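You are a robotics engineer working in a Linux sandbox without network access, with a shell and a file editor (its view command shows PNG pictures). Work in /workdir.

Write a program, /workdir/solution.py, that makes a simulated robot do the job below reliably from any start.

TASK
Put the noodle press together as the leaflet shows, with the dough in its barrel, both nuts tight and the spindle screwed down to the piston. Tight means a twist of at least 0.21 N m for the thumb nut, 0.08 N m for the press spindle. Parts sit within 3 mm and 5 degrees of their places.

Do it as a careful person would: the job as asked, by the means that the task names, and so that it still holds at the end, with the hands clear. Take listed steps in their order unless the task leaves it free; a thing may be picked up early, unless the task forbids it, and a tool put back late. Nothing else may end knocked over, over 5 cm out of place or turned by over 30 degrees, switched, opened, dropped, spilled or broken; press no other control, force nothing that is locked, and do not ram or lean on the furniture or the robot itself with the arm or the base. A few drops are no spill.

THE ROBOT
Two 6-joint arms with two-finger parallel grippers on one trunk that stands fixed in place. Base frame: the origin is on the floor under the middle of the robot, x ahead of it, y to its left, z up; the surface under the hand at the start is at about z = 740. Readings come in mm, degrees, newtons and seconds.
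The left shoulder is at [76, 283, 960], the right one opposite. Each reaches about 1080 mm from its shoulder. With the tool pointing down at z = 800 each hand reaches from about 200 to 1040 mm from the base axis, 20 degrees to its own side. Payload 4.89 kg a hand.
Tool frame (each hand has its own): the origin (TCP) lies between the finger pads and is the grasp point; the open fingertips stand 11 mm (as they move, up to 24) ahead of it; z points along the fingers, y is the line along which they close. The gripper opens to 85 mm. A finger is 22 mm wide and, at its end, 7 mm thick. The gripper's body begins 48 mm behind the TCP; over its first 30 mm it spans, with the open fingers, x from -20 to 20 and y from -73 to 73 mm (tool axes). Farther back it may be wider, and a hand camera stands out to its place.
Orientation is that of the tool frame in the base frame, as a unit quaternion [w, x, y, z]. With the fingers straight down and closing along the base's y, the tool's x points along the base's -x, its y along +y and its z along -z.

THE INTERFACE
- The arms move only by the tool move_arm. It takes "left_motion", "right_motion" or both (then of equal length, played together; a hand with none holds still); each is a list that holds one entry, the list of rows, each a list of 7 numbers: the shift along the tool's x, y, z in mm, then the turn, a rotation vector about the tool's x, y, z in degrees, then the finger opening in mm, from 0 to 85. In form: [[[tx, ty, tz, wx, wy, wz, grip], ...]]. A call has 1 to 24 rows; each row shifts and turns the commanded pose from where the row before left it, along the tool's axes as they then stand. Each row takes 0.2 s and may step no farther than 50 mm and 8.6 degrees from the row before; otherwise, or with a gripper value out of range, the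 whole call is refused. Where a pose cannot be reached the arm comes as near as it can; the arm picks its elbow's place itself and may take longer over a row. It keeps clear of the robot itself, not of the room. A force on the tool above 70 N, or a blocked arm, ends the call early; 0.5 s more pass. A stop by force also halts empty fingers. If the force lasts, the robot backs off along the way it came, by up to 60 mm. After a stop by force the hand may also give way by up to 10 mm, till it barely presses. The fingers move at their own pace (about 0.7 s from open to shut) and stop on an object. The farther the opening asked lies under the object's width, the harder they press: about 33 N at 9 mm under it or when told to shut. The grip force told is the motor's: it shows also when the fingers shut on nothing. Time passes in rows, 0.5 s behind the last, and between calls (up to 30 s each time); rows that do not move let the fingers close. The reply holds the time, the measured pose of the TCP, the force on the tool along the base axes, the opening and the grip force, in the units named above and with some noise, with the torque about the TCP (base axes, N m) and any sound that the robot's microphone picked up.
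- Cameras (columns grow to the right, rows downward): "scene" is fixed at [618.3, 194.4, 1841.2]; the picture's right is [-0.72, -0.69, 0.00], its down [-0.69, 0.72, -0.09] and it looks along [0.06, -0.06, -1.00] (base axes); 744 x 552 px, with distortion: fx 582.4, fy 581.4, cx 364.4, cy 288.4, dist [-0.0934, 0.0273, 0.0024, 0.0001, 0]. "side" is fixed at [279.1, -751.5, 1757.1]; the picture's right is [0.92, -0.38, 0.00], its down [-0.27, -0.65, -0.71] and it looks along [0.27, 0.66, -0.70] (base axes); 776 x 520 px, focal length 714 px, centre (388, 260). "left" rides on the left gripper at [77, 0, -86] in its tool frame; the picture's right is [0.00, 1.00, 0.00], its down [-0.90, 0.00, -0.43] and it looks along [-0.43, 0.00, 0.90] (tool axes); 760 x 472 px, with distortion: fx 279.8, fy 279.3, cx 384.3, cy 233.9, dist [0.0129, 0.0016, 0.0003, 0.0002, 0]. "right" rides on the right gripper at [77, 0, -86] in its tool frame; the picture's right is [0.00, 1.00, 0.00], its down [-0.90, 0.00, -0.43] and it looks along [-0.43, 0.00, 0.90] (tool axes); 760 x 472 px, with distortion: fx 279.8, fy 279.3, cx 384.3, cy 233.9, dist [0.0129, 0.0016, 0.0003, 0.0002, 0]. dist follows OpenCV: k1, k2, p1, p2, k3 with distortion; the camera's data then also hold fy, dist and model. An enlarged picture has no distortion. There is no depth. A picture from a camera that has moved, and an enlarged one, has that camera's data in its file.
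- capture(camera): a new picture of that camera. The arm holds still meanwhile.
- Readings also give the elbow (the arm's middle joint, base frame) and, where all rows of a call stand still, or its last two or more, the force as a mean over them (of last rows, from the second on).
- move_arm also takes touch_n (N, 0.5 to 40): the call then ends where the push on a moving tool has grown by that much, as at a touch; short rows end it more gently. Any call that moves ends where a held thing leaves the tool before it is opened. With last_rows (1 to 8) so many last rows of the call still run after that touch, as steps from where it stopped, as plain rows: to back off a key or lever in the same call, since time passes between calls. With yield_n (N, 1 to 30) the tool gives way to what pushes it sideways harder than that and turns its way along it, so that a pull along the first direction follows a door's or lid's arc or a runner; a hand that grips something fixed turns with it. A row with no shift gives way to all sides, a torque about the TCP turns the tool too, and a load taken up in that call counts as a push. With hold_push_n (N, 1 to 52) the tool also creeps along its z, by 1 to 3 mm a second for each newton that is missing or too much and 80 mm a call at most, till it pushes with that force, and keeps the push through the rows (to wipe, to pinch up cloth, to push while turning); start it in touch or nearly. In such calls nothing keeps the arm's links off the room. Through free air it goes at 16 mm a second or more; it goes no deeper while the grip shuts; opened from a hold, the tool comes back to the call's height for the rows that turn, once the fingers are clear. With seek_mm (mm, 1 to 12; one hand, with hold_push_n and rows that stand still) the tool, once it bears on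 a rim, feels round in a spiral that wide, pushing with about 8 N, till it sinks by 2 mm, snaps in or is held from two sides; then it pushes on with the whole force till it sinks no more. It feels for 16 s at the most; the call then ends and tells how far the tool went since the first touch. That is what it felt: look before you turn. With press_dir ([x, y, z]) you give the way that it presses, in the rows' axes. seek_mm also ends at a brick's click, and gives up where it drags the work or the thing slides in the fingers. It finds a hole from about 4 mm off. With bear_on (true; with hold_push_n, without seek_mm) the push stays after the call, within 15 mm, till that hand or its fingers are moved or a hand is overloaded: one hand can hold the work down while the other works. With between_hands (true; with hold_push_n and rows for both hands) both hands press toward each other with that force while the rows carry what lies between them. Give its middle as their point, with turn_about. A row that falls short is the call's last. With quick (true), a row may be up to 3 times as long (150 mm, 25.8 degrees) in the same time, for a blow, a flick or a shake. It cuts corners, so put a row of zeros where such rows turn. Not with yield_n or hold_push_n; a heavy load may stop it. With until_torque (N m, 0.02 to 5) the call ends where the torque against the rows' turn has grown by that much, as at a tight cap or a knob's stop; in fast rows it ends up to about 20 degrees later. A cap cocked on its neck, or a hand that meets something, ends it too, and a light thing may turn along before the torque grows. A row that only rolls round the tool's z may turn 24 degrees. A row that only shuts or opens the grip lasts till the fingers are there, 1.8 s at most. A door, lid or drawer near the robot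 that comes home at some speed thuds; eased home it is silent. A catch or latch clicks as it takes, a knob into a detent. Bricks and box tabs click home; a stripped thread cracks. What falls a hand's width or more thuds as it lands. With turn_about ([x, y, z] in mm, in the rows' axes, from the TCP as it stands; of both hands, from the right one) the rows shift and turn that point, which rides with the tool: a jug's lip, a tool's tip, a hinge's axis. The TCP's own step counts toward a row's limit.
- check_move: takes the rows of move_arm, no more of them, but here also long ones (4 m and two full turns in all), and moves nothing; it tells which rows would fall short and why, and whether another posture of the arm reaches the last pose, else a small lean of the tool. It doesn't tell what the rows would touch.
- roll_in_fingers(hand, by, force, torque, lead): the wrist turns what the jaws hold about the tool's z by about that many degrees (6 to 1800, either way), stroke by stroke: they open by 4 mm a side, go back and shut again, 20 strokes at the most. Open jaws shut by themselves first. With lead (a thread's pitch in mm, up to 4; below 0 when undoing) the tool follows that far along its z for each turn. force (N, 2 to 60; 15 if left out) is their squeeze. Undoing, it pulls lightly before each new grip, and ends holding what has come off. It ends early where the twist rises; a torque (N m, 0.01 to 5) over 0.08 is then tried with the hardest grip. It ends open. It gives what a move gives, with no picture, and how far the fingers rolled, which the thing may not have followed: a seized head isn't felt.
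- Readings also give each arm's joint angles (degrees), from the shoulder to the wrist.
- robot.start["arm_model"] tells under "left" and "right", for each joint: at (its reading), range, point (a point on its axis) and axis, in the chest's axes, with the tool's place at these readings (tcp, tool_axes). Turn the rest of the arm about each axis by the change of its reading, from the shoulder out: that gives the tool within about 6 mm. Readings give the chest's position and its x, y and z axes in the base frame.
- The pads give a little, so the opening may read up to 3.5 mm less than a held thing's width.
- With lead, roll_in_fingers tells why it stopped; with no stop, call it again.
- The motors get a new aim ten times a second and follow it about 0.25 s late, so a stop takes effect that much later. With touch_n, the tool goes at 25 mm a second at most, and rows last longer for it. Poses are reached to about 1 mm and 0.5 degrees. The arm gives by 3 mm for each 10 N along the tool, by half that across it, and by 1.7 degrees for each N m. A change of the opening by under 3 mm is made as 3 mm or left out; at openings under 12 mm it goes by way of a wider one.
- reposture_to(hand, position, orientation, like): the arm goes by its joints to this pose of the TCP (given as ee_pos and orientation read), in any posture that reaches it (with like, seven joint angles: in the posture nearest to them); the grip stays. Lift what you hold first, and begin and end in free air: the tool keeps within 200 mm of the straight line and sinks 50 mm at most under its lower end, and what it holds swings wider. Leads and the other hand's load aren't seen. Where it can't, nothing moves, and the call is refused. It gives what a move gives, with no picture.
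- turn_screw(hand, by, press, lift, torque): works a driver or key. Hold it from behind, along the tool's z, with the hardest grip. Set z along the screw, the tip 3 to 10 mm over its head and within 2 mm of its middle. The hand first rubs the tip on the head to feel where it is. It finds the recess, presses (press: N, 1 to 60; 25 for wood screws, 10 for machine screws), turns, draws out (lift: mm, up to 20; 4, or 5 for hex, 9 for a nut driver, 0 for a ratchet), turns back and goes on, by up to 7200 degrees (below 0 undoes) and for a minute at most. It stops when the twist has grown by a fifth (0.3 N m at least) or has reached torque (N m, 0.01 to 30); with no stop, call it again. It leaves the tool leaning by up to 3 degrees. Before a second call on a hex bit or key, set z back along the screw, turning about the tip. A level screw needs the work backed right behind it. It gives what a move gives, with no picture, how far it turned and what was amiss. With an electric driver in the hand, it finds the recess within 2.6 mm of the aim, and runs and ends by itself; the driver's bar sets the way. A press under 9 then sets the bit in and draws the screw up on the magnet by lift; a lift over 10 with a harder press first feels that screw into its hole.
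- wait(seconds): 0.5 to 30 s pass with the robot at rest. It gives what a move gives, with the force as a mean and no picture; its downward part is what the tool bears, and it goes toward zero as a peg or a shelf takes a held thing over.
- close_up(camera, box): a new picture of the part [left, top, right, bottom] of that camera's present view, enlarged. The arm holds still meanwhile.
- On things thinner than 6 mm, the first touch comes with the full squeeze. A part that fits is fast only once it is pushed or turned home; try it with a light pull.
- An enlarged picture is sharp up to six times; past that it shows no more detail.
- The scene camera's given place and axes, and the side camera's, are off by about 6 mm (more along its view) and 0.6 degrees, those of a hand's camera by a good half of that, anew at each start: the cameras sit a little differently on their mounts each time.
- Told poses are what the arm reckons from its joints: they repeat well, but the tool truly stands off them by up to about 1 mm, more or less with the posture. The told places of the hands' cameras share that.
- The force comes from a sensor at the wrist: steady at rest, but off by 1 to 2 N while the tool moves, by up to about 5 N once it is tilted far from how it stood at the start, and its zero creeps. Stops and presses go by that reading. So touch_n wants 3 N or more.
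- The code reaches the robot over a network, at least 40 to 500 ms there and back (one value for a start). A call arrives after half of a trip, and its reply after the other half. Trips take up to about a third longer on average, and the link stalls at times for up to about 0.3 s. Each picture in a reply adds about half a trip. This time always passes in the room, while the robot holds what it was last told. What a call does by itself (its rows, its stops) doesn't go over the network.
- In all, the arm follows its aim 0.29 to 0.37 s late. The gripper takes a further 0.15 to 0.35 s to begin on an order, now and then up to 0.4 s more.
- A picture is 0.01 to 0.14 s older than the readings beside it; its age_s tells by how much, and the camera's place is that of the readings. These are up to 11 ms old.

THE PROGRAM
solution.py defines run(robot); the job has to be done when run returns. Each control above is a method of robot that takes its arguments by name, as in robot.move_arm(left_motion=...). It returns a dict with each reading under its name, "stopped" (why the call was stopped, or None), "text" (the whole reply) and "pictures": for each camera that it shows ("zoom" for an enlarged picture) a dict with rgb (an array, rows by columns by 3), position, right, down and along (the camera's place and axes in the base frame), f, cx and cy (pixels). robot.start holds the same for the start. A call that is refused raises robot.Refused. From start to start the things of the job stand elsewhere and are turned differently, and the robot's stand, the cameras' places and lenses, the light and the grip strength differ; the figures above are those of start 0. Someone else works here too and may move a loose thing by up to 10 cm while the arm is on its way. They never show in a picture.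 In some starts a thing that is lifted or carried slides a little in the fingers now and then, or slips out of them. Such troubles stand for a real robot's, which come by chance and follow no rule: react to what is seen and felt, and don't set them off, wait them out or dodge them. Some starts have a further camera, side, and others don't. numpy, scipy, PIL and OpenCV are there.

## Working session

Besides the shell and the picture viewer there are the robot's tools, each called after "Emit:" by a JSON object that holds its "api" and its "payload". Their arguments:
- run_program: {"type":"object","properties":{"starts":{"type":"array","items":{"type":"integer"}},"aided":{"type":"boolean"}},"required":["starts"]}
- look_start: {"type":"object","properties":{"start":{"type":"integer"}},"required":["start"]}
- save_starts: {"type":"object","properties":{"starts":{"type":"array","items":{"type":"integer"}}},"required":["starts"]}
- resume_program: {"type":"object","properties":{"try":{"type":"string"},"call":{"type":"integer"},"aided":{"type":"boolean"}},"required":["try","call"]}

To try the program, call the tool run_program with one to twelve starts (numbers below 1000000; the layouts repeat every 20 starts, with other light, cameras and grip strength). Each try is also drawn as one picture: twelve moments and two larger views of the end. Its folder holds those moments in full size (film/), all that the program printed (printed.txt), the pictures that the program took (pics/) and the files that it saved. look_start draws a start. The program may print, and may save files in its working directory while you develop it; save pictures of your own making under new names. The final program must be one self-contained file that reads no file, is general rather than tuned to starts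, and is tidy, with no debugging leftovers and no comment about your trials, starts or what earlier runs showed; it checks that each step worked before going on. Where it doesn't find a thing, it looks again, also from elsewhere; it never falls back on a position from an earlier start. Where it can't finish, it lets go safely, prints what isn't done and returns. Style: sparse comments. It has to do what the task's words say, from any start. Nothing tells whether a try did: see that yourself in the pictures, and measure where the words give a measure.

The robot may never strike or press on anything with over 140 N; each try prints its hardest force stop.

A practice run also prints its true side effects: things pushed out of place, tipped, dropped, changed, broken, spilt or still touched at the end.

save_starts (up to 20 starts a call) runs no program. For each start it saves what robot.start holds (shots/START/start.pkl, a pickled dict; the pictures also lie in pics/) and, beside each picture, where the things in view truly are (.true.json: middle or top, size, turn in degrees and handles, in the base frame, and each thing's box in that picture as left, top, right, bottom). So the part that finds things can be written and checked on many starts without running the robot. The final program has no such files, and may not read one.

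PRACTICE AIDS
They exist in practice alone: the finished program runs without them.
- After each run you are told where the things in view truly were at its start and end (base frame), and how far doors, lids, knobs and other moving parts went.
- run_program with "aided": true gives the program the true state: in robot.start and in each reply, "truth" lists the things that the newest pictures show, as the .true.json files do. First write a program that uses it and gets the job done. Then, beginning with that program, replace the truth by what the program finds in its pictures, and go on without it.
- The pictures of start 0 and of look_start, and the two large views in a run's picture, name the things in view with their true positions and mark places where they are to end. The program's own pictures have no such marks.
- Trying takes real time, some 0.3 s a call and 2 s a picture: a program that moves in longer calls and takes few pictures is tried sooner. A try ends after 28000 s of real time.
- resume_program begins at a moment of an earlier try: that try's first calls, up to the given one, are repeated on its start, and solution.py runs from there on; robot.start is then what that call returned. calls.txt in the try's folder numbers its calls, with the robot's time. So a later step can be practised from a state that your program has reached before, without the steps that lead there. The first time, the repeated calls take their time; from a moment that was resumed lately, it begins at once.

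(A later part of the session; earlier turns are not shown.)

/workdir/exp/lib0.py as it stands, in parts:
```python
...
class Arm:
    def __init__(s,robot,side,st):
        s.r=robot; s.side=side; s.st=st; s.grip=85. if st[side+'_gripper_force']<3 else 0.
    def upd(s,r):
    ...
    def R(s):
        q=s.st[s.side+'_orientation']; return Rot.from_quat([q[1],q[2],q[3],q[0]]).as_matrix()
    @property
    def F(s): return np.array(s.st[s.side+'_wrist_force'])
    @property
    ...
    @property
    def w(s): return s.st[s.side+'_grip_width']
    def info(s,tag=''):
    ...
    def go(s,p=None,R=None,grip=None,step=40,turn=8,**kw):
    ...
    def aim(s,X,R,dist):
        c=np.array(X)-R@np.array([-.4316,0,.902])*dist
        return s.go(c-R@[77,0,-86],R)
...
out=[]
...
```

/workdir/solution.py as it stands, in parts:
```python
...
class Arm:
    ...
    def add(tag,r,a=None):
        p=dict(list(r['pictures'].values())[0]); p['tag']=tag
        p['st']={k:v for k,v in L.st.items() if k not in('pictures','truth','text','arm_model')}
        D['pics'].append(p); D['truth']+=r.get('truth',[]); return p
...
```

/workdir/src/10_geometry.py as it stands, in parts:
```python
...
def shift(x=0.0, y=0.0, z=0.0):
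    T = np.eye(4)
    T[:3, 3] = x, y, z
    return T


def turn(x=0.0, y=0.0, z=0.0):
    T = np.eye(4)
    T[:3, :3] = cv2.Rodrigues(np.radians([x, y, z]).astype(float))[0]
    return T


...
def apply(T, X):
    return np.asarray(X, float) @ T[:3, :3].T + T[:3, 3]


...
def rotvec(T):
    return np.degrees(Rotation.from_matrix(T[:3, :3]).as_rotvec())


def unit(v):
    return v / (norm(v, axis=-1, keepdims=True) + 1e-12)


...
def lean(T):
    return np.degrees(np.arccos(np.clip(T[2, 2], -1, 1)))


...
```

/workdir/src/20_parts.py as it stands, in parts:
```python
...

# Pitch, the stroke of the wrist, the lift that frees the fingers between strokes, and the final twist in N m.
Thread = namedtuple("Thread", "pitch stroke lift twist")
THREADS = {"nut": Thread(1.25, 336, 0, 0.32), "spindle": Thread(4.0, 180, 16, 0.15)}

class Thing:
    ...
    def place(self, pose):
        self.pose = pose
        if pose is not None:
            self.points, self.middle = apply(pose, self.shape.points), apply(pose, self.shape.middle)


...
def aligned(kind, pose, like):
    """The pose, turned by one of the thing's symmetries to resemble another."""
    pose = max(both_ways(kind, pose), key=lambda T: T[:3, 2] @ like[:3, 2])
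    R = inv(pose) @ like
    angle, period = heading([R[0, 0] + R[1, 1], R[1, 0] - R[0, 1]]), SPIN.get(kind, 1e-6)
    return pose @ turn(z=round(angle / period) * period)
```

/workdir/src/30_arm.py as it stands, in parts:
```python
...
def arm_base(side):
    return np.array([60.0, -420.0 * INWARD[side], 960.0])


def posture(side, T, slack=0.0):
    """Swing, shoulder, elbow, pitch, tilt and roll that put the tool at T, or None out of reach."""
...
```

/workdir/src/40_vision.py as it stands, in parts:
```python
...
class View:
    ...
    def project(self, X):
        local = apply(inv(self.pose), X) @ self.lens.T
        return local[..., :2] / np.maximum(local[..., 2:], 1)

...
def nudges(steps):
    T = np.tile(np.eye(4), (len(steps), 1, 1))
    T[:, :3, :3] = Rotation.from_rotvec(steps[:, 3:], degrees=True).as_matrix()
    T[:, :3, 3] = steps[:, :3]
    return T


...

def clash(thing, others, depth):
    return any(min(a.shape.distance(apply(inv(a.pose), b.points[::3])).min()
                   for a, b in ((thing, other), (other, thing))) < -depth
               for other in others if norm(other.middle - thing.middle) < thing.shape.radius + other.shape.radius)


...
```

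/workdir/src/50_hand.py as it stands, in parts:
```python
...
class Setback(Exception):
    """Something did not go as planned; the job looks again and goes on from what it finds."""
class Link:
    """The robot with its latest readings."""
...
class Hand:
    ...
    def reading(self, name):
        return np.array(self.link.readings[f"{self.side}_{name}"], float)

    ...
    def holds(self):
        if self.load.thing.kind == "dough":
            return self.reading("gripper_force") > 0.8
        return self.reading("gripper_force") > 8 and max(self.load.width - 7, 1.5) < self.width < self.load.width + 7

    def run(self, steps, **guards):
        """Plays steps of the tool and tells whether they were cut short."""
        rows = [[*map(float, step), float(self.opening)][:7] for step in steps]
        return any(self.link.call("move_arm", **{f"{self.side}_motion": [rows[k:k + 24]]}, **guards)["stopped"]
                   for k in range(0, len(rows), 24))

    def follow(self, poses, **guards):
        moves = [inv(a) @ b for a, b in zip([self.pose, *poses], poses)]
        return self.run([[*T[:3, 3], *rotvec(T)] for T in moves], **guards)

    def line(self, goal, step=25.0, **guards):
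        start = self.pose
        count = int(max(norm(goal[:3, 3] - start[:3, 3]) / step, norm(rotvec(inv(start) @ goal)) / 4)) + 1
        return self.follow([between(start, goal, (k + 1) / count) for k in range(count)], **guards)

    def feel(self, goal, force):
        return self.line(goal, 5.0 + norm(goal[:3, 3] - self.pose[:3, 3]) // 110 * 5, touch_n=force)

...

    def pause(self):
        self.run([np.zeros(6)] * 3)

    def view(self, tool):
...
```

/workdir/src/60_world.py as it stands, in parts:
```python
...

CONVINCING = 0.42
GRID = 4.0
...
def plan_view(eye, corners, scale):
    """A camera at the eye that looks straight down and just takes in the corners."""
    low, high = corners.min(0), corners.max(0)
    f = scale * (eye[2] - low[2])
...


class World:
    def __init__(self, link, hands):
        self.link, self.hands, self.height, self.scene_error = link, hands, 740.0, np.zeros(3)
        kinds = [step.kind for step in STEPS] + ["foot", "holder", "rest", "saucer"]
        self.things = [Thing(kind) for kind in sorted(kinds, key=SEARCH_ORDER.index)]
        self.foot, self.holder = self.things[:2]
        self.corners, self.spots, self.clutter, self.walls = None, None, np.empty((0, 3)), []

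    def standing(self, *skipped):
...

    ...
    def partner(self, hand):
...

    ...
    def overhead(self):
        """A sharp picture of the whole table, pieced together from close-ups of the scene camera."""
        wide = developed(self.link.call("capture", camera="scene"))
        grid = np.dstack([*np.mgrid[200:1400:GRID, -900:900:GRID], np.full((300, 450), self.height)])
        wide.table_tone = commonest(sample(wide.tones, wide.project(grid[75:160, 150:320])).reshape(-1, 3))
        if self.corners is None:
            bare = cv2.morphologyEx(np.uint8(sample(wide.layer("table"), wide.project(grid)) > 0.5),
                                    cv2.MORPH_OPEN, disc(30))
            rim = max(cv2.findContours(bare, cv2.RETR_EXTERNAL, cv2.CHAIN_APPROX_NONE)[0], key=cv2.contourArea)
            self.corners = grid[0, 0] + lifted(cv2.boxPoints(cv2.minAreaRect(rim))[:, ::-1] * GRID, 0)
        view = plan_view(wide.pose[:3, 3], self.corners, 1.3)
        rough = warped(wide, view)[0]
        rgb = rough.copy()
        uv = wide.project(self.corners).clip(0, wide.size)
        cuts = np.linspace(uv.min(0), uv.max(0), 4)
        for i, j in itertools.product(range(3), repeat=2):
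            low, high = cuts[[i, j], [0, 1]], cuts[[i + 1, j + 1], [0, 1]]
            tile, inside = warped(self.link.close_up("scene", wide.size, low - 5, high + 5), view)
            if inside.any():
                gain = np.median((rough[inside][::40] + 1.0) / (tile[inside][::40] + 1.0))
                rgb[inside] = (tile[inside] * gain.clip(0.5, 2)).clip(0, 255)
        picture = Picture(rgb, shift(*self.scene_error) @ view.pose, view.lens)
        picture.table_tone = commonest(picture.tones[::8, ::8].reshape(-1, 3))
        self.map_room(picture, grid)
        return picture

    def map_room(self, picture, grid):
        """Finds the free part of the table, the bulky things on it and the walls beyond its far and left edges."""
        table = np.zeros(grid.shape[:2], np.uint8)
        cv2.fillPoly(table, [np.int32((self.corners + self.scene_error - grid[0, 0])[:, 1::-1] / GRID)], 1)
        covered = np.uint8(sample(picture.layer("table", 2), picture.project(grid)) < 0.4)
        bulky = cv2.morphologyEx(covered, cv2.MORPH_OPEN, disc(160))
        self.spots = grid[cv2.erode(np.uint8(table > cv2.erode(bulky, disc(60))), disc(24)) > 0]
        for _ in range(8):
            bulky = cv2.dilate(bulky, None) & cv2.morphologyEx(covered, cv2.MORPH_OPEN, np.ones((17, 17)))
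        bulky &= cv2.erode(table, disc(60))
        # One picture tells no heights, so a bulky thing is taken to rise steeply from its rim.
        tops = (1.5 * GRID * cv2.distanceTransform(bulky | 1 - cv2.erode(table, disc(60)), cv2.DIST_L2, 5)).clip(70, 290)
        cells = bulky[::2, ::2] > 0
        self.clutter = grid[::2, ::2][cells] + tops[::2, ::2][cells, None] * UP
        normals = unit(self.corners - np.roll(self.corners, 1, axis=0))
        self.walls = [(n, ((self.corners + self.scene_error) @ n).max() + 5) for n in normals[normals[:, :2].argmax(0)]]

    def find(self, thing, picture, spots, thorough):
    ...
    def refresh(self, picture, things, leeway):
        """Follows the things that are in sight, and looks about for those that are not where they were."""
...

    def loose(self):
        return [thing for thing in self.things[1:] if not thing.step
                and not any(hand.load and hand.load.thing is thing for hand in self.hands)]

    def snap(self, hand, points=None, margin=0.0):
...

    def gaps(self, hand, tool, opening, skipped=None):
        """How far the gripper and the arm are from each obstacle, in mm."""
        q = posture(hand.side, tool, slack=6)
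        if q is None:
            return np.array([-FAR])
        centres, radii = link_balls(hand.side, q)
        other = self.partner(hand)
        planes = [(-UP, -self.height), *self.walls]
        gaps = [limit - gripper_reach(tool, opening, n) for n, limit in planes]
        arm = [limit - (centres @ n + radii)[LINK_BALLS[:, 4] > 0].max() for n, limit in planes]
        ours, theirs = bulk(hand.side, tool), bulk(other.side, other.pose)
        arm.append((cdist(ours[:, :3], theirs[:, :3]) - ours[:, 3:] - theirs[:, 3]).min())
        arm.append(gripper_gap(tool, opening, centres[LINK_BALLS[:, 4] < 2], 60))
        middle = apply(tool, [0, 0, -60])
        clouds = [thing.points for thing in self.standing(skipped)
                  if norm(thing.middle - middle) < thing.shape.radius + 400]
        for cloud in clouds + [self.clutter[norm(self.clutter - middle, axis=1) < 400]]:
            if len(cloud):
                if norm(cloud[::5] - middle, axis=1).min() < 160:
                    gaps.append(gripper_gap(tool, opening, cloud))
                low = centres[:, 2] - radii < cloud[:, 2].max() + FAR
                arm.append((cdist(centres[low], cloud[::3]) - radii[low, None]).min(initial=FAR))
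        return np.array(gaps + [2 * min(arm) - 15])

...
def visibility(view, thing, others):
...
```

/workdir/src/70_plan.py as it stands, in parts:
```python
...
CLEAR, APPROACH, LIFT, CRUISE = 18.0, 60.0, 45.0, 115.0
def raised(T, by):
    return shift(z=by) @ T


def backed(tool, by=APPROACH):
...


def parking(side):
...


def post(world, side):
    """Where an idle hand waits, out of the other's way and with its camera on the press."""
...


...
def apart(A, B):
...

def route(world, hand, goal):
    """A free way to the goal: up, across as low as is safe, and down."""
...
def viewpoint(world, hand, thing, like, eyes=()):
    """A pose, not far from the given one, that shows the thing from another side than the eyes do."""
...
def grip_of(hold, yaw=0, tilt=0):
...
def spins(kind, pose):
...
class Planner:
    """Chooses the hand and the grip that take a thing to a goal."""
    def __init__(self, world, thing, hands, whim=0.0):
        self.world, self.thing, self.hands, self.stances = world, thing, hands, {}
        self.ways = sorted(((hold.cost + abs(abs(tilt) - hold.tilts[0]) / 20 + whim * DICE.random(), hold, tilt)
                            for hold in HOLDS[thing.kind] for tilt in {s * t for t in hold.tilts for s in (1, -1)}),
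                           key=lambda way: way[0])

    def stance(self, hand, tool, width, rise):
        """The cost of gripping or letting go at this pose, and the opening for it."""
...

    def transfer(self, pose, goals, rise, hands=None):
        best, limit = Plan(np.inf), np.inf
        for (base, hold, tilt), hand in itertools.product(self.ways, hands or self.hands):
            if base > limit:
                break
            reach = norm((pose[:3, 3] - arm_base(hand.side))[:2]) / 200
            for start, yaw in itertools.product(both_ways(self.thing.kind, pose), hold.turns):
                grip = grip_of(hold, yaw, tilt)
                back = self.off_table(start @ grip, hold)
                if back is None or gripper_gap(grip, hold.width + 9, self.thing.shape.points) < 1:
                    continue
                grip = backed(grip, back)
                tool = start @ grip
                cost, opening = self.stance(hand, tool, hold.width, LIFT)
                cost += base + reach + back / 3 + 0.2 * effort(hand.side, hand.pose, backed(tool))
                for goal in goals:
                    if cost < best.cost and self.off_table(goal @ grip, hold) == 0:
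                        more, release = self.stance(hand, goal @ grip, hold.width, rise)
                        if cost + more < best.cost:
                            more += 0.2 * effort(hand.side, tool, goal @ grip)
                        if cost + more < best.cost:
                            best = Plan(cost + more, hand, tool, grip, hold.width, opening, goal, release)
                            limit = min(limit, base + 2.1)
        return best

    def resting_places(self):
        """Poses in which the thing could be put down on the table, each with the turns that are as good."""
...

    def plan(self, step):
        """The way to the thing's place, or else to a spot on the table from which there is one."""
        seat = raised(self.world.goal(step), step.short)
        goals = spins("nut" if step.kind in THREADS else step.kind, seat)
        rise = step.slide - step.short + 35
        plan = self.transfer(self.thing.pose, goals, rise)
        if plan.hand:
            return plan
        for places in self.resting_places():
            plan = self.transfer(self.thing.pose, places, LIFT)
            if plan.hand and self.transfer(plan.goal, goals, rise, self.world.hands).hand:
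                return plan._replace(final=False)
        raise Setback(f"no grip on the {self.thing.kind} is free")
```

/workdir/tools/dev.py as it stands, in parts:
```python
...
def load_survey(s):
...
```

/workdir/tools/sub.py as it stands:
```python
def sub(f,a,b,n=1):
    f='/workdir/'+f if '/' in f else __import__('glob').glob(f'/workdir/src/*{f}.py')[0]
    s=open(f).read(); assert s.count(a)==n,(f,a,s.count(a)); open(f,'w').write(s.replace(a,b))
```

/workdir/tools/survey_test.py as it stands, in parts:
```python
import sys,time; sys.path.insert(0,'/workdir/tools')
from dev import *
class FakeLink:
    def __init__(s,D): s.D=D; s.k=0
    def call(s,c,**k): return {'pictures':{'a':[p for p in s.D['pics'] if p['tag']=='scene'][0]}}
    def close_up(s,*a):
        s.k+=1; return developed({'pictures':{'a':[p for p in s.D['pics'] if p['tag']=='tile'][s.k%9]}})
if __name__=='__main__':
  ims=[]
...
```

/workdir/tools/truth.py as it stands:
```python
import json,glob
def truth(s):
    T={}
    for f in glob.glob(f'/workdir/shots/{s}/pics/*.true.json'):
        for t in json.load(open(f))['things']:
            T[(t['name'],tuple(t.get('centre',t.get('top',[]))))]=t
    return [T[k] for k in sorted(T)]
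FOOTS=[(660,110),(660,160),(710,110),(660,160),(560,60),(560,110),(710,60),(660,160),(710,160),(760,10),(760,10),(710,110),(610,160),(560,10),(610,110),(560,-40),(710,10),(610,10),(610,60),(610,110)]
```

```bash
cd /workdir && python3 - <<'E'
import sys; sys.path.insert(0,'tools')
from sub import sub
sub('world','740.0, np.zeros(3)','740.0, np.eye(4)')
sub('world','''        view = plan_view(wide.pose[:3, 3], self.corners, 1.3)''','''        corners = apply(inv(self.scene_error), self.corners)
        view = plan_view(wide.pose[:3, 3], corners, 1.3)''')
sub('world','uv = wide.project(self.corners)','uv = wide.project(corners)')
sub('world','shift(*self.scene_error) @ view.pose','self.scene_error @ view.pose')
sub('world','(self.corners + self.scene_error - grid[0, 0])','(self.corners - grid[0, 0])')
sub('world','''        normals = unit(self.corners - np.roll(self.corners, 1, axis=0))
        self.walls = [(n, ((self.corners + self.scene_error) @ n).max() + 5) for n in normals[normals[:, :2].argmax(0)]]
''','''        self.recentre(np.eye(4))

    def recentre(self, error):
        """Corrects all that the scene camera has told."""
        self.scene_error = error @ self.scene_error
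        self.corners, self.spots, self.clutter = (apply(error, X) for X in (self.corners, self.spots, self.clutter))
        for thing in self.standing():
            thing.place(error @ thing.pose)
        normals = unit(self.corners - np.roll(self.corners, 1, axis=0))
        self.walls = [(n, (self.corners @ n).max() + 5) for n in normals[normals[:, :2].argmax(0)]]
''')
sub('world','''    def loose(self):''','''    def measure(self, thing, pictures):
        """Finds just how a thing lies, and which way up. It counts as level unless a slant fits clearly better."""
        others, fits = self.standing(thing), []
        flipped = thing.pose @ shift(z=thing.shape.high[2]) @ UPTURNED
        for pose, doubt in [(thing.pose, 0)] + [(flipped, 0.03)] * (thing.kind not in REVERSIBLE):
            level = refit(Thing(thing.kind, pose), pictures, [5, 5, 2, 0, 0, 3], others)
            slanted = refit(Thing(thing.kind, level.pose), pictures, [4, 4, 5, 7, 7, 3], others)
            fits += [(level.score - doubt, level), (slanted.score - doubt - 0.03, slanted)]
        found = max(fits, key=lambda entry: entry[0])[1]
        if found.worst < CONVINCING:
            raise Setback(f"the {thing.kind} is not where it seemed to be")
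        thing.place(found.pose)

    def loose(self):''')
sub('world','''    def gaps(self''','''    def watch(self, hand, thing):
        """Pictures of a thing at the press from both hands, each set right by how the press appears in it."""
        press = self.press()
        points = np.vstack([part.points for part in (thing, *press)])
        pictures = [self.snap(camera, points, 8) for camera in (hand, self.partner(hand))]
        for picture, leeway in zip(pictures, (1, 2)):
            picture.gripper = pictures[0].gripper
            found = fit(press, [picture], [leeway, leeway, leeway / 2, 0, 0, 0], [thing])
            if found.score < DOUBTFUL:
                raise Setback("the press is not where it was")
            picture.pose = self.foot.pose @ inv(found.pose) @ picture.pose
        return pictures

    def gaps(self''')
sub('world','CONVINCING = 0.42','CONVINCING, DOUBTFUL = 0.42, 0.28')
sub('vision','''def clash(''','''def refit(thing, pictures, leeway, others, axes=np.eye(4)):
    rough = fit([thing], pictures, leeway, others, axes, finest=0.6)
    return fit([Thing(thing.kind, rough.pose)], pictures, np.minimum(leeway, 1), others, axes)


def clash(''')
sub('hand','''    def feel(''','''    def aim(self, goal, point):
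        """Brings a point that rides with the tool to where it is when the tool is at the goal."""
        self.line(goal, 15.0)
        for _ in range(3):
            miss = apply(goal, point) - apply(self.pose, point)
            if norm(miss[:2]) > 0.6:
                self.line(shift(*miss) @ self.pose)

    def roll(self, angle, pace=24.0, pitch=0.0, **guards):
        count = int(abs(angle) / pace) + 1
        return self.run([np.array([0, 0, pitch / 360, 0, 0, 1]) * angle / count] * count, **guards)

    def feel(''')
sub('hand','''    def pause(self):
        self.run([np.zeros(6)] * 3)
''','''    def twist(self):
        self.run([np.zeros(6)] * 3)
        return self.reading("moment")[2]
''')
sub('parts','''# Pitch, the stroke of the wrist, the lift that frees the fingers between strokes, and the final twist in N m.
Thread = namedtuple("Thread", "pitch stroke lift twist")
THREADS = {"nut": Thread(1.25, 336, 0, 0.32), "spindle": Thread(4.0, 180, 16, 0.15)}''','''# Pitch, the wrist's roll at the end of a stroke, the lift that frees the fingers, and the final twist in N m.
Thread = namedtuple("Thread", "pitch end lift twist")
THREADS = {"nut": Thread(1.25, -160, 0, 0.3), "spindle": Thread(4.0, -90, 32, 0.14)}''')
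E
cat > src/80_job.py <<'E'


# ---------------------------------------------------------------- the job

class Job:
    def __init__(self, robot):
        link = Link(robot)
        self.hands = [Hand(link, side) for side in INWARD]
        self.world = World(link, self.hands)
        self.done, self.doubted, self.calibrated = [], set(), False

    def carry_out(self):
        setbacks = 0
        while len(self.done) < len(STEPS):
            step = STEPS[len(self.done)]
            try:
                if setbacks or not self.calibrated:
                    self.survey()
                self.advance(step, whim=setbacks)
                self.done.append(step)
                self.doubted.clear()
                setbacks = 0
            except Setback as setback:
                print(f"{step.kind}: {setback}")
                setbacks += 1
                if setbacks == 8:
                    break

    def advance(self, step, whim):
        world = self.world
        for _ in range(3):
            if not any(thing.step == step for thing in world.things):
                plan = self.fetch(step, whim)
                if plan.final:
                    self.insert(plan, step)
                else:
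                    self.put_down(plan.hand, plan.goal, plan.release)
                self.travel(plan.hand, post(world, plan.hand.side))
        thing = next((thing for thing in world.things if thing.step == step), None)
        if not thing:
            raise Setback("no grip leads to its place")
        if step.kind in THREADS:
            self.tighten(thing)

    def travel(self, hand, goal):
        hand.follow(route(self.world, hand, goal))
        hand.check_load()
        if norm((hand.pose - goal)[:3, 3]) > 8 or norm(rotvec(inv(hand.pose) @ goal)) > 4:
            raise Setback(f"the {hand.side} hand did not get through")

    def nearest(self, point):
        return min(self.hands, key=lambda hand: norm(point - arm_base(hand.side)))

    def withdraw(self):
        """Puts down what the hands hold and takes them away from the table."""
        for hand in sorted(self.hands, key=lambda hand: -hand.pose[0, 3]):
            if hand.load:
                self.put_down(hand, *Planner(self.world, hand.load.thing, [hand]).way_down())
            if self.world.spots is None:
                hand.line(raised(hand.pose, max(0, 1060 - hand.pose[2, 3])))
            self.travel(hand, parking(hand.side))

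    def survey(self):
        world = self.world
        self.withdraw()
        picture = world.overhead()
        world.refresh(picture, [world.foot] * (not self.calibrated) + world.loose(), 8)
        if world.foot.pose is None:
            raise Setback("the foot of the press is not in sight")
        if not self.calibrated:
            self.calibrate()
        for hand in self.hands:
            self.travel(hand, post(world, hand.side))

    def calibrate(self):
        """Finds from several views of the foot where it stands and how the cameras sit on the hands."""
        world, foot, shots = self.world, self.world.foot, []
        marks = foot.shape.points[:60]
        for k, hand in enumerate(self.hands):
            eyes = []
            for yaw in (-100, 100, 0):
                like = at(turn(z=yaw) @ DOWN, foot.middle + 150 * UP)
                self.travel(hand, viewpoint(world, hand, foot, like, eyes))
                picture = world.snap(hand, foot.points, 30)
                found = refit(foot, [picture], [15, 15, 5, 0.7, 0.7, 2], [])
                if found.score < CONVINCING:
                    raise Setback("the foot is not where it seemed to be")
                eyes.append(picture.pose[:3, 3])
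                shots.append((k, picture.gripper[0], apply(inv(picture.pose) @ found.pose, marks)))
            self.travel(hand, post(world, hand.side))

        def model(x):
            errors = x[4:].reshape(2, 9) * [3, 3, 3, 0.3, 0.3, 0.3, 0.6, 0.6, 0.6]
            return foot.pose @ shift(*x[:3] * [20, 20, 0.3]) @ turn(z=2 * x[3]), MOUNT @ nudges(errors[:, :6]), errors[:, 6:]

        def misses(x):
            pose, mounts, biases = model(x)
            return np.r_[x, np.ravel([apply(shift(*biases[k]) @ tool @ mounts[k], seen) - apply(pose, marks)
                                      for k, tool, seen in shots]) * 0.7]

        pose, mounts, biases = model(least_squares(misses, np.zeros(22)).x)
        for hand, mount, bias in zip(self.hands, mounts, biases):
            hand.mount, hand.bias = mount, bias
        world.recentre(pose @ inv(foot.pose))
        self.calibrated = True

    def choose(self, step):
        things = [thing for thing in self.world.loose() if thing.kind == step.kind]
        found = [thing for thing in things if thing.pose is not None]
        if not found:
            raise Setback("it is nowhere to be seen")
        return min(found, key=lambda thing: norm(thing.middle - self.world.goal(step)[:3, 3]))

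    def glance(self, hand, target):
        """Makes sure that the things round the target are still where they were."""
        world = self.world
        picture = world.snap(hand)
        for thing in set(world.loose()) & set(world.standing()):
            others = world.standing(thing)
            if (norm(thing.middle - target.middle) < thing.shape.radius + 130
                    and visibility(picture, thing, others) > 0.6):
                found = fit([thing], [picture], [5, 5, 0, 0, 0, 1.5], others, finest=0.6)
                if found.score > CONVINCING:
                    thing.place(found.pose)
                elif found.score < DOUBTFUL and thing not in self.doubted:
                    self.doubted.add(thing)
                    raise Setback(f"the {thing.kind} is not where it was")

    def inspect(self, hand, thing):
        pictures, like = [], at(DOWN, thing.middle + 100 * UP)
        hand.grip(85)
        for _ in range(2):
            like = viewpoint(self.world, hand, thing, like, [picture.pose[:3, 3] for picture in pictures])
            self.travel(hand, like)
            if not pictures:
                self.glance(hand, thing)
            pictures.append(self.world.snap(hand, thing.points, 15))
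        self.world.measure(thing, pictures)

    def fetch(self, step, whim):
        world, thing = self.world, self.choose(step)
        hand = self.nearest(thing.middle)
        self.inspect(hand, thing)
        plan = Planner(world, thing, [hand], whim).direct(thing.pose, step)
        if plan.cost > 16:
            self.travel(hand, post(world, hand.side))
            plan = Planner(world, thing, self.hands, whim).plan(step)
        self.pick(plan, thing)
        return plan

    def pick(self, plan, thing):
        world, hand = self.world, plan.hand
        hand.grip(plan.opening)
        self.travel(hand, backed(plan.tool))
        found = fit([thing], [world.snap(hand, thing.points, 10)], [1.2, 1.2, 0, 0, 0, 0.3], world.standing(thing))
        if found.score < CONVINCING:
            raise Setback("it is no longer where it was")
        tool = found.pose @ inv(thing.pose) @ plan.tool
        thing.place(found.pose)
        hand.line(backed(tool, APPROACH - 5))
        hand.feel(tool, 4)
        if norm((hand.pose - tool)[:3, 3]) > 3:
            hand.line(backed(tool))
            raise Setback("the fingers met something")
        hand.aim(tool, np.zeros(3))
        hand.grip(plan.width - 5 if thing.kind == "dough" else 0)
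        hand.load = Load(thing, plan.grip, plan.width)
        if not hand.holds():
            self.let_go(hand, plan.opening)
            raise Setback("the fingers missed it")
        thing.place(None)
        hand.feel(raised(tool, LIFT), 12)
        hand.check_load()
        if hand.pose[2, 3] < tool[2, 3] + LIFT - 5:
            hand.feel(tool, 12)
            self.let_go(hand, plan.opening)
            raise Setback("it caught on something")

    def let_go(self, hand, opening):
        hand.load.thing.place(hand.pose @ inv(hand.load.grip))
        hand.load = None
        hand.grip(opening)
        hand.line(backed(hand.pose), 15.0)

    def put_down(self, hand, goal, opening):
        tool = goal @ hand.load.grip
        self.travel(hand, raised(tool, LIFT))
        hand.feel(raised(tool, -1.5), 4)
        self.let_go(hand, opening)

    def line_up(self, hand, goal):
        """Sees how the thing sits in the fingers and brings it to the goal."""
        world, kind = self.world, hand.load.thing.kind
        for _ in range(3):
            ghost, press = Thing(kind, hand.pose @ inv(hand.load.grip)), world.press()
            pictures = world.watch(hand, ghost)
            found = refit(ghost, pictures, [1.5, 0.7, 1.5, 0.7, 1.5, 0.7], press, hand.pose)
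            slid = refit(ghost, pictures, [7, 1.5, 7, 2, 10, 3], press, hand.pose)
            if slid.score > found.score + 0.02:
                found = slid
            if found.score < DOUBTFUL:
                raise Setback("it has shifted in the fingers")
            hand.load = hand.load._replace(grip=inv(aligned(kind, found.pose, ghost.pose)) @ hand.pose)
            miss = norm(apply(goal, ghost.shape.points) - apply(hand.pose @ inv(hand.load.grip), ghost.shape.points), axis=1).max()
            hand.line(goal @ hand.load.grip, 10.0)
            hand.check_load()
            if miss < 4:
                return

    def insert(self, plan, step):
        hand, thing, depth = plan.hand, plan.hand.load.thing, step.slide - step.short
        above = raised(plan.goal, depth + 25)
        self.travel(hand, above @ plan.grip)
        for _ in range(4):
            self.line_up(hand, above)
            grip = hand.load.grip
            hand.aim(raised(plan.goal, depth + 5) @ grip, inv(grip)[:3, 3])
            if self.lower(hand, (plan.goal @ grip)[2, 3], depth):
                self.let_go(hand, plan.release)
                self.confirm(hand, thing, step, step.short if step.kind in THREADS else 0)
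                return
            hand.line(at(hand.pose, [*hand.pose[:2, 3], (above @ grip)[2, 3]]), 10.0)
        raise Setback("it does not go in")

    def lower(self, hand, height, depth):
        """Slides the held thing home, giving way where it rubs, and tells whether it got there."""
        for force in (5, 8, 11):
            push = hand.reading("wrist_force")
            hand.feel(raised(hand.pose, height - 1 - hand.pose[2, 3]), force)
            left = hand.pose[2, 3] - height
            if left < 2.5 or not hand.holds():
                return True
            if left > depth - 3:
                return False
            hand.line(shift(*0.25 * (hand.reading("wrist_force") - push)[:2].clip(-6, 6), 1.5) @ hand.pose)
        return left < 6

    def confirm(self, hand, thing, step, proud=0):
        """Checks that a thing that was let go sits in its place, or no more than so many mm proud of it."""
        world, goal = self.world, self.world.goal(step)
        goal = aligned("nut" if step.kind in THREADS else step.kind, goal, thing.pose)
        thing.step = None
        pictures, press = world.watch(hand, thing), world.press()
        found = refit(Thing(thing.kind, raised(goal, proud)), pictures, [1, 1, 1.5, 0.7, 0.7, 3], press)
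        stuck = refit(thing, pictures, [3, 3, 6, 4, 4, 8], press)
        if stuck.score > found.score + 0.04:
            found = stuck
        x, y, z = (inv(goal) @ found.pose)[:3, 3]
        if found.score < CONVINCING:
            thing.place(None)
            raise Setback("it is not to be seen in its place")
        if np.hypot(x, y) > 3 or not -3 < z < proud + 2.8 or lean(found.pose) > 4.5:
            thing.place(found.pose)
            raise Setback("it does not sit right")
        thing.place(aligned("nut", raised(goal, z.clip(0, proud)), found.pose) if step.kind in THREADS else goal)
        thing.step = step

    def take_hold(self, hand, thing, seat):
        """Sets the open fingers round a screwed thing with the wrist wound back, and gives the wrist's roll."""
        thread, grip = THREADS[thing.kind], grip_of(HOLDS[thing.kind][-1])
        tools = [pose @ grip for pose in spins(thing.kind, aligned("nut", seat, thing.pose))]
        tool = max((T for T in tools if posture(hand.side, T) is not None), key=lambda T: posture(hand.side, T)[5])
        roll = posture(hand.side, tool)[5]
        if norm((hand.pose - tool)[:3, 3]) > 20:
            self.travel(hand, backed(tool))
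        else:
            if thread.lift:
                hand.line(backed(hand.pose, thread.lift))
            hand.roll(posture(hand.side, hand.pose, slack=20)[5] - roll)
        if hand.pose[2, 3] > tool[2, 3] + 5 and hand.feel(tool, 5):
            hand.line(backed(tool))
            raise Setback("the fingers met something")
        hand.aim(tool, np.zeros(3))
        return roll

    def tighten(self, thing):
        thread, hold, hand = THREADS[thing.kind], HOLDS[thing.kind][-1], self.nearest(thing.middle)
        seat = raised(self.world.goal(thing.step), 2)
        free_run, snug, tight = 360 * (thing.pose[2, 3] - seat[2, 3]) / thread.pitch, False, False
        hand.grip(hold.width + 14)
        for _ in range(20):
            stroke = self.take_hold(hand, thing, seat) - thread.end
            slack = hand.twist() if snug else 0
            hand.grip(0)
            if abs(hand.width - hold.width) > 5:
                break
            if snug:
                for _ in range(16):
                    hand.roll(3, pitch=thread.pitch)
                    if tight := hand.twist() - slack > thread.twist:
                        break
                snug = False
            else:
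                hand.line(backed(hand.pose, -0.8))
                snug = hand.roll(stroke, 24.0 if free_run > stroke else 14.0, thread.pitch, until_torque=0.09)
                free_run -= stroke
            thing.place(aligned("nut", thing.pose, hand.pose @ inv(grip_of(hold))))
            if tight:
                break
            hand.grip(hold.width + 14)
        hand.grip(hold.width + 14)
        hand.line(backed(hand.pose), 15.0)
        if not tight:
            raise Setback("it does not get tight")
        self.confirm(hand, thing, thing.step)
        self.travel(hand, post(self.world, hand.side))


def run(robot):
    job = Job(robot)
    job.carry_out()
    try:
        job.withdraw()
    except Setback as setback:
        print(f"The hands could not withdraw: {setback}")
    missing = [step.kind for step in STEPS if step not in job.done]
    print("Not done: " + ", ".join(missing) if missing else "The noodle press is put together.")
E
python3 - <<'E'
import sys; sys.path.insert(0,'/workdir/tools')
from sub import sub
s=open('/workdir/src/70_plan.py').read()
i=s.index('    def plan(self, step):')
s=s[:i]+'''    def direct(self, pose, step):
        seat = raised(self.world.goal(step), step.short)
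        goals = spins("nut" if step.kind in THREADS else step.kind, seat)
        return self.transfer(pose, goals, step.slide - step.short + 35)

    def plan(self, step):
        """The way to the thing's place, or else to a spot on the table from which there is one."""
        plan = self.direct(self.thing.pose, step)
        if plan.hand:
            return plan
        for places in self.resting_places():
            plan = self.transfer(self.thing.pose, places, LIFT)
            if plan.hand and self.direct(plan.goal, step).hand:
                return plan._replace(final=False)
        raise Setback("no grip on it is free")

    def way_down(self):
        """A place on the table for the thing as it is held, and the opening with which to let go."""
        hand, = self.hands
        _, grip, width = hand.load
        for height, places in itertools.product((0, 4, 15), self.resting_places()):
            options = [(*self.stance(hand, raised(place, height) @ grip, width, LIFT), k) for k, place in enumerate(places)]
            cost, opening, k = min(options)
            if cost < np.inf:
                return raised(places[k], height), opening
        raise Setback("there is no room to put it down")
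'''
s=s.replace('def transfer(self, pose, goals, rise, hands=None)','def transfer(self, pose, goals, rise)').replace('hands or self.hands','self.hands')
open('/workdir/src/70_plan.py','w').write(s)
sub('hand','''    def run(self''','''    def check_load(self):
        if self.load and not self.holds():
            self.load = None
            raise Setback("it slipped out of the fingers")

    def run(self''')
sub('hand','''        self.line(goal, 15.0)
        for _ in range(3):
            miss = apply(goal, point) - apply(self.pose, point)
            if norm(miss[:2]) > 0.6:''','''        if norm((goal - self.pose)[:3, 3]) > 3 or norm(rotvec(inv(goal) @ self.pose)[:2]) > 0.7:
            self.line(goal, 15.0)
        for _ in range(3):
            miss = apply(goal, point) - apply(self.pose, point)
            if norm(miss * [1, 1, 0.6]) > 0.7:''')
E
cat > tools/mock.py <<'E'
# kinematic dry run of the job: real survey, no hand pictures
import sys,time,os; sys.path.insert(0,'/workdir/tools')
import dev
from dev import *
from survey_test import FakeLink
class Refused(Exception): pass
class Mock:
    Refused=Refused
    def __init__(s,D):
        s.D=D; st=D['start']; s.T={}; s.w={}; s.f={}; s.t=0; s.calls=0; s.pics=0; s.k=0; s.turned=0; s.job=None
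        for a in INWARD:
            s.T[a]=shift(*st[a+'_ee_pos']); s.T[a][:3,:3]=Rotation.from_quat(np.roll(st[a+'_orientation'],-1)).as_matrix(); s.w[a]=85; s.f[a]=0
    def rep(s,stopped=None):
        r={'stopped':stopped,'t':s.t,'text':''}
        for a in INWARD:
            r.update({a+'_ee_pos':s.T[a][:3,3].copy(),a+'_orientation':np.roll(Rotation.from_matrix(s.T[a][:3,:3]).as_quat(),1),a+'_grip_width':s.w[a],a+'_gripper_force':s.f[a],a+'_wrist_force':[0,0,0],a+'_moment':[0,0,.4*(s.f[a]>0)]})
        return r
    def wait(s,seconds): s.t+=seconds; return s.rep()
    def capture(s,camera):
        s.pics+=1
        if camera=='scene': return {'pictures':{'a':[p for p in s.D['pics'] if p['tag']=='scene'][0]}}
        p=dict(s.D['start']['pictures'][camera]); C=s.T[camera]@MOUNT
        p.update(position=C[:3,3],right=C[:3,0],down=C[:3,1],along=C[:3,2]); return {'pictures':{'a':p}}
    def close_up(s,camera,box):
        if camera!='scene':
            h,w=s.D['start']['pictures'][camera]['rgb'].shape[:2]
            assert 0<=box[0]<box[2]<=w and 0<=box[1]<box[3]<=h,box
            return s.capture(camera)
        s.k+=1; return {'pictures':{'a':[p for p in s.D['pics'] if p['tag']=='tile'][s.k%9]}}
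    def move_arm(s,left_motion=None,right_motion=None,touch_n=None,until_torque=None):
        a='left' if left_motion else 'right'; rows=(left_motion or right_motion)[0]; assert 1<=len(rows)<=24; s.calls+=1; s.t+=.9
        for r in rows:
            assert norm(r[:3])<=50 and (norm(r[3:6])<=8.6 or (r[3]==r[4]==0 and abs(r[5])<=24)) and 0<=r[6]<=85,r
            s.T[a]=s.T[a]@shift(*r[:3])@turn(*r[3:6]); s.t+=max(.2,norm(r[:3])/25 if touch_n else 0)
            assert posture(a,s.T[a],slack=8) is not None,(a,s.T[a])
        s.w[a]=max(r[6],s.want); s.f[a]=30*(r[6]<s.want)
        if until_torque:
            s.turned+=1
            if s.turned%8==0: return s.rep('torque')
        return s.rep()
    want=0
real_fit=dev.fit
def fake_fit(things,pictures,*a,**k):
    if pictures[0].gripper is None: return real_fit(things,pictures,*a,**k)
    return Fit(.8,things[0].pose,.8)
dev.fit=fake_fit
def wrapm(cls,name,before):
    f=getattr(cls,name)
    def g(*a,**k): before(*a,**k); return f(*a,**k)
    setattr(cls,name,g)
def onpick(j,plan,thing):
    R.want=plan.width
    out.append(f'{thing.kind}:{plan.hand.side[0]}{plan.cost:.0f}'+(f' t{180-lean(plan.tool):.0f}/{180-lean(plan.goal@plan.grip):.0f}' if min(lean(plan.tool),lean(plan.goal@plan.grip))<175 else '')+('' if plan.final else ' RELAY')+(' narrow' if plan.opening-plan.width<10 else ''))
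wrapm(Job,'pick',onpick); wrapm(Job,'tighten',lambda j,t:setattr(R,'want',HOLDS[t.kind][-1].width))
real_refresh=World.refresh
def cached_refresh(w,picture,things,leeway):
    f=f'/tmp/world{S}.pkl'
    if not os.path.exists(f):
        real_refresh(w,picture,things,leeway); pickle.dump([t.pose for t in w.things],open(f,'wb'))
    for t,p in zip(w.things,pickle.load(open(f,'rb'))):
        if t in things and t.pose is None: t.place(p)
World.refresh=cached_refresh
if __name__=='__main__':
  for S in map(int,sys.argv[1:]):
    R=Mock(load_survey(S)); out=[]; t0=time.time(); run(R)
    print(S,f'cpu {time.time()-t0:.0f} sim {R.t:.0f} calls {R.calls} pics {R.pics}',', '.join(out),flush=True)
E
export OMP_NUM_THREADS=1 OPENBLAS_NUM_THREADS=1; timeout 560 python3 tools/mock.py 38
```

```text
Traceback (most recent call last):
  File "/workdir/tools/mock.py", line 65, in <module>
    R=Mock(load_survey(S)); out=[]; t0=time.time(); run(R)
                                                    ~~~^^^
  File "/workdir/src/80_job.py", line 311, in run
    job.carry_out()
    ~~~~~~~~~~~~~^^
  File "/workdir/src/80_job.py", line 18, in carry_out
    self.survey()
    ~~~~~~~~~~~^^
  File "/workdir/src/80_job.py", line 65, in survey
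    self.withdraw()
    ~~~~~~~~~~~~~^^
  File "/workdir/src/80_job.py", line 61, in withdraw
    self.travel(hand, parking(hand.side))
    ~~~~~~~~~~~^^^^^^^^^^^^^^^^^^^^^^^^^^
  File "/workdir/src/80_job.py", line 46, in travel
    hand.follow(route(self.world, hand, goal))
                ~~~~~^^^^^^^^^^^^^^^^^^^^^^^^
  File "/workdir/src/70_plan.py", line 66, in route
    levels = [0] * (apart(start, goal) < 200) + list(CRUISE + np.arange(0, 240, 30))
             ~~~~^~~~~~~~~~~~~~~~~~~~~~~~~~~~
TypeError: can't multiply sequence by non-int of type 'numpy.bool'
```

```bash
cd /workdir && python3 - <<'E'
import sys; sys.path.insert(0,'/workdir/tools')
from sub import sub
sub('plan','[0] * (apart(start, goal) < 200) +','([0] if apart(start, goal) < 200 else []) +')
E
export OMP_NUM_THREADS=1 OPENBLAS_NUM_THREADS=1; timeout 560 python3 tools/mock.py 38 2>&1 | tail -20
```

```text
The noodle press is put together.
38 cpu 67 sim 931 calls 425 pics 127 dish:l5 t22/22, column:l4, column:l4, plate:l7, die:l7, barrel:l5, dough:r4, piston:r4, tube:r5, tube:r5, bar:l4, nut:r5, nut:r4, spindle:l9 t0/90
```

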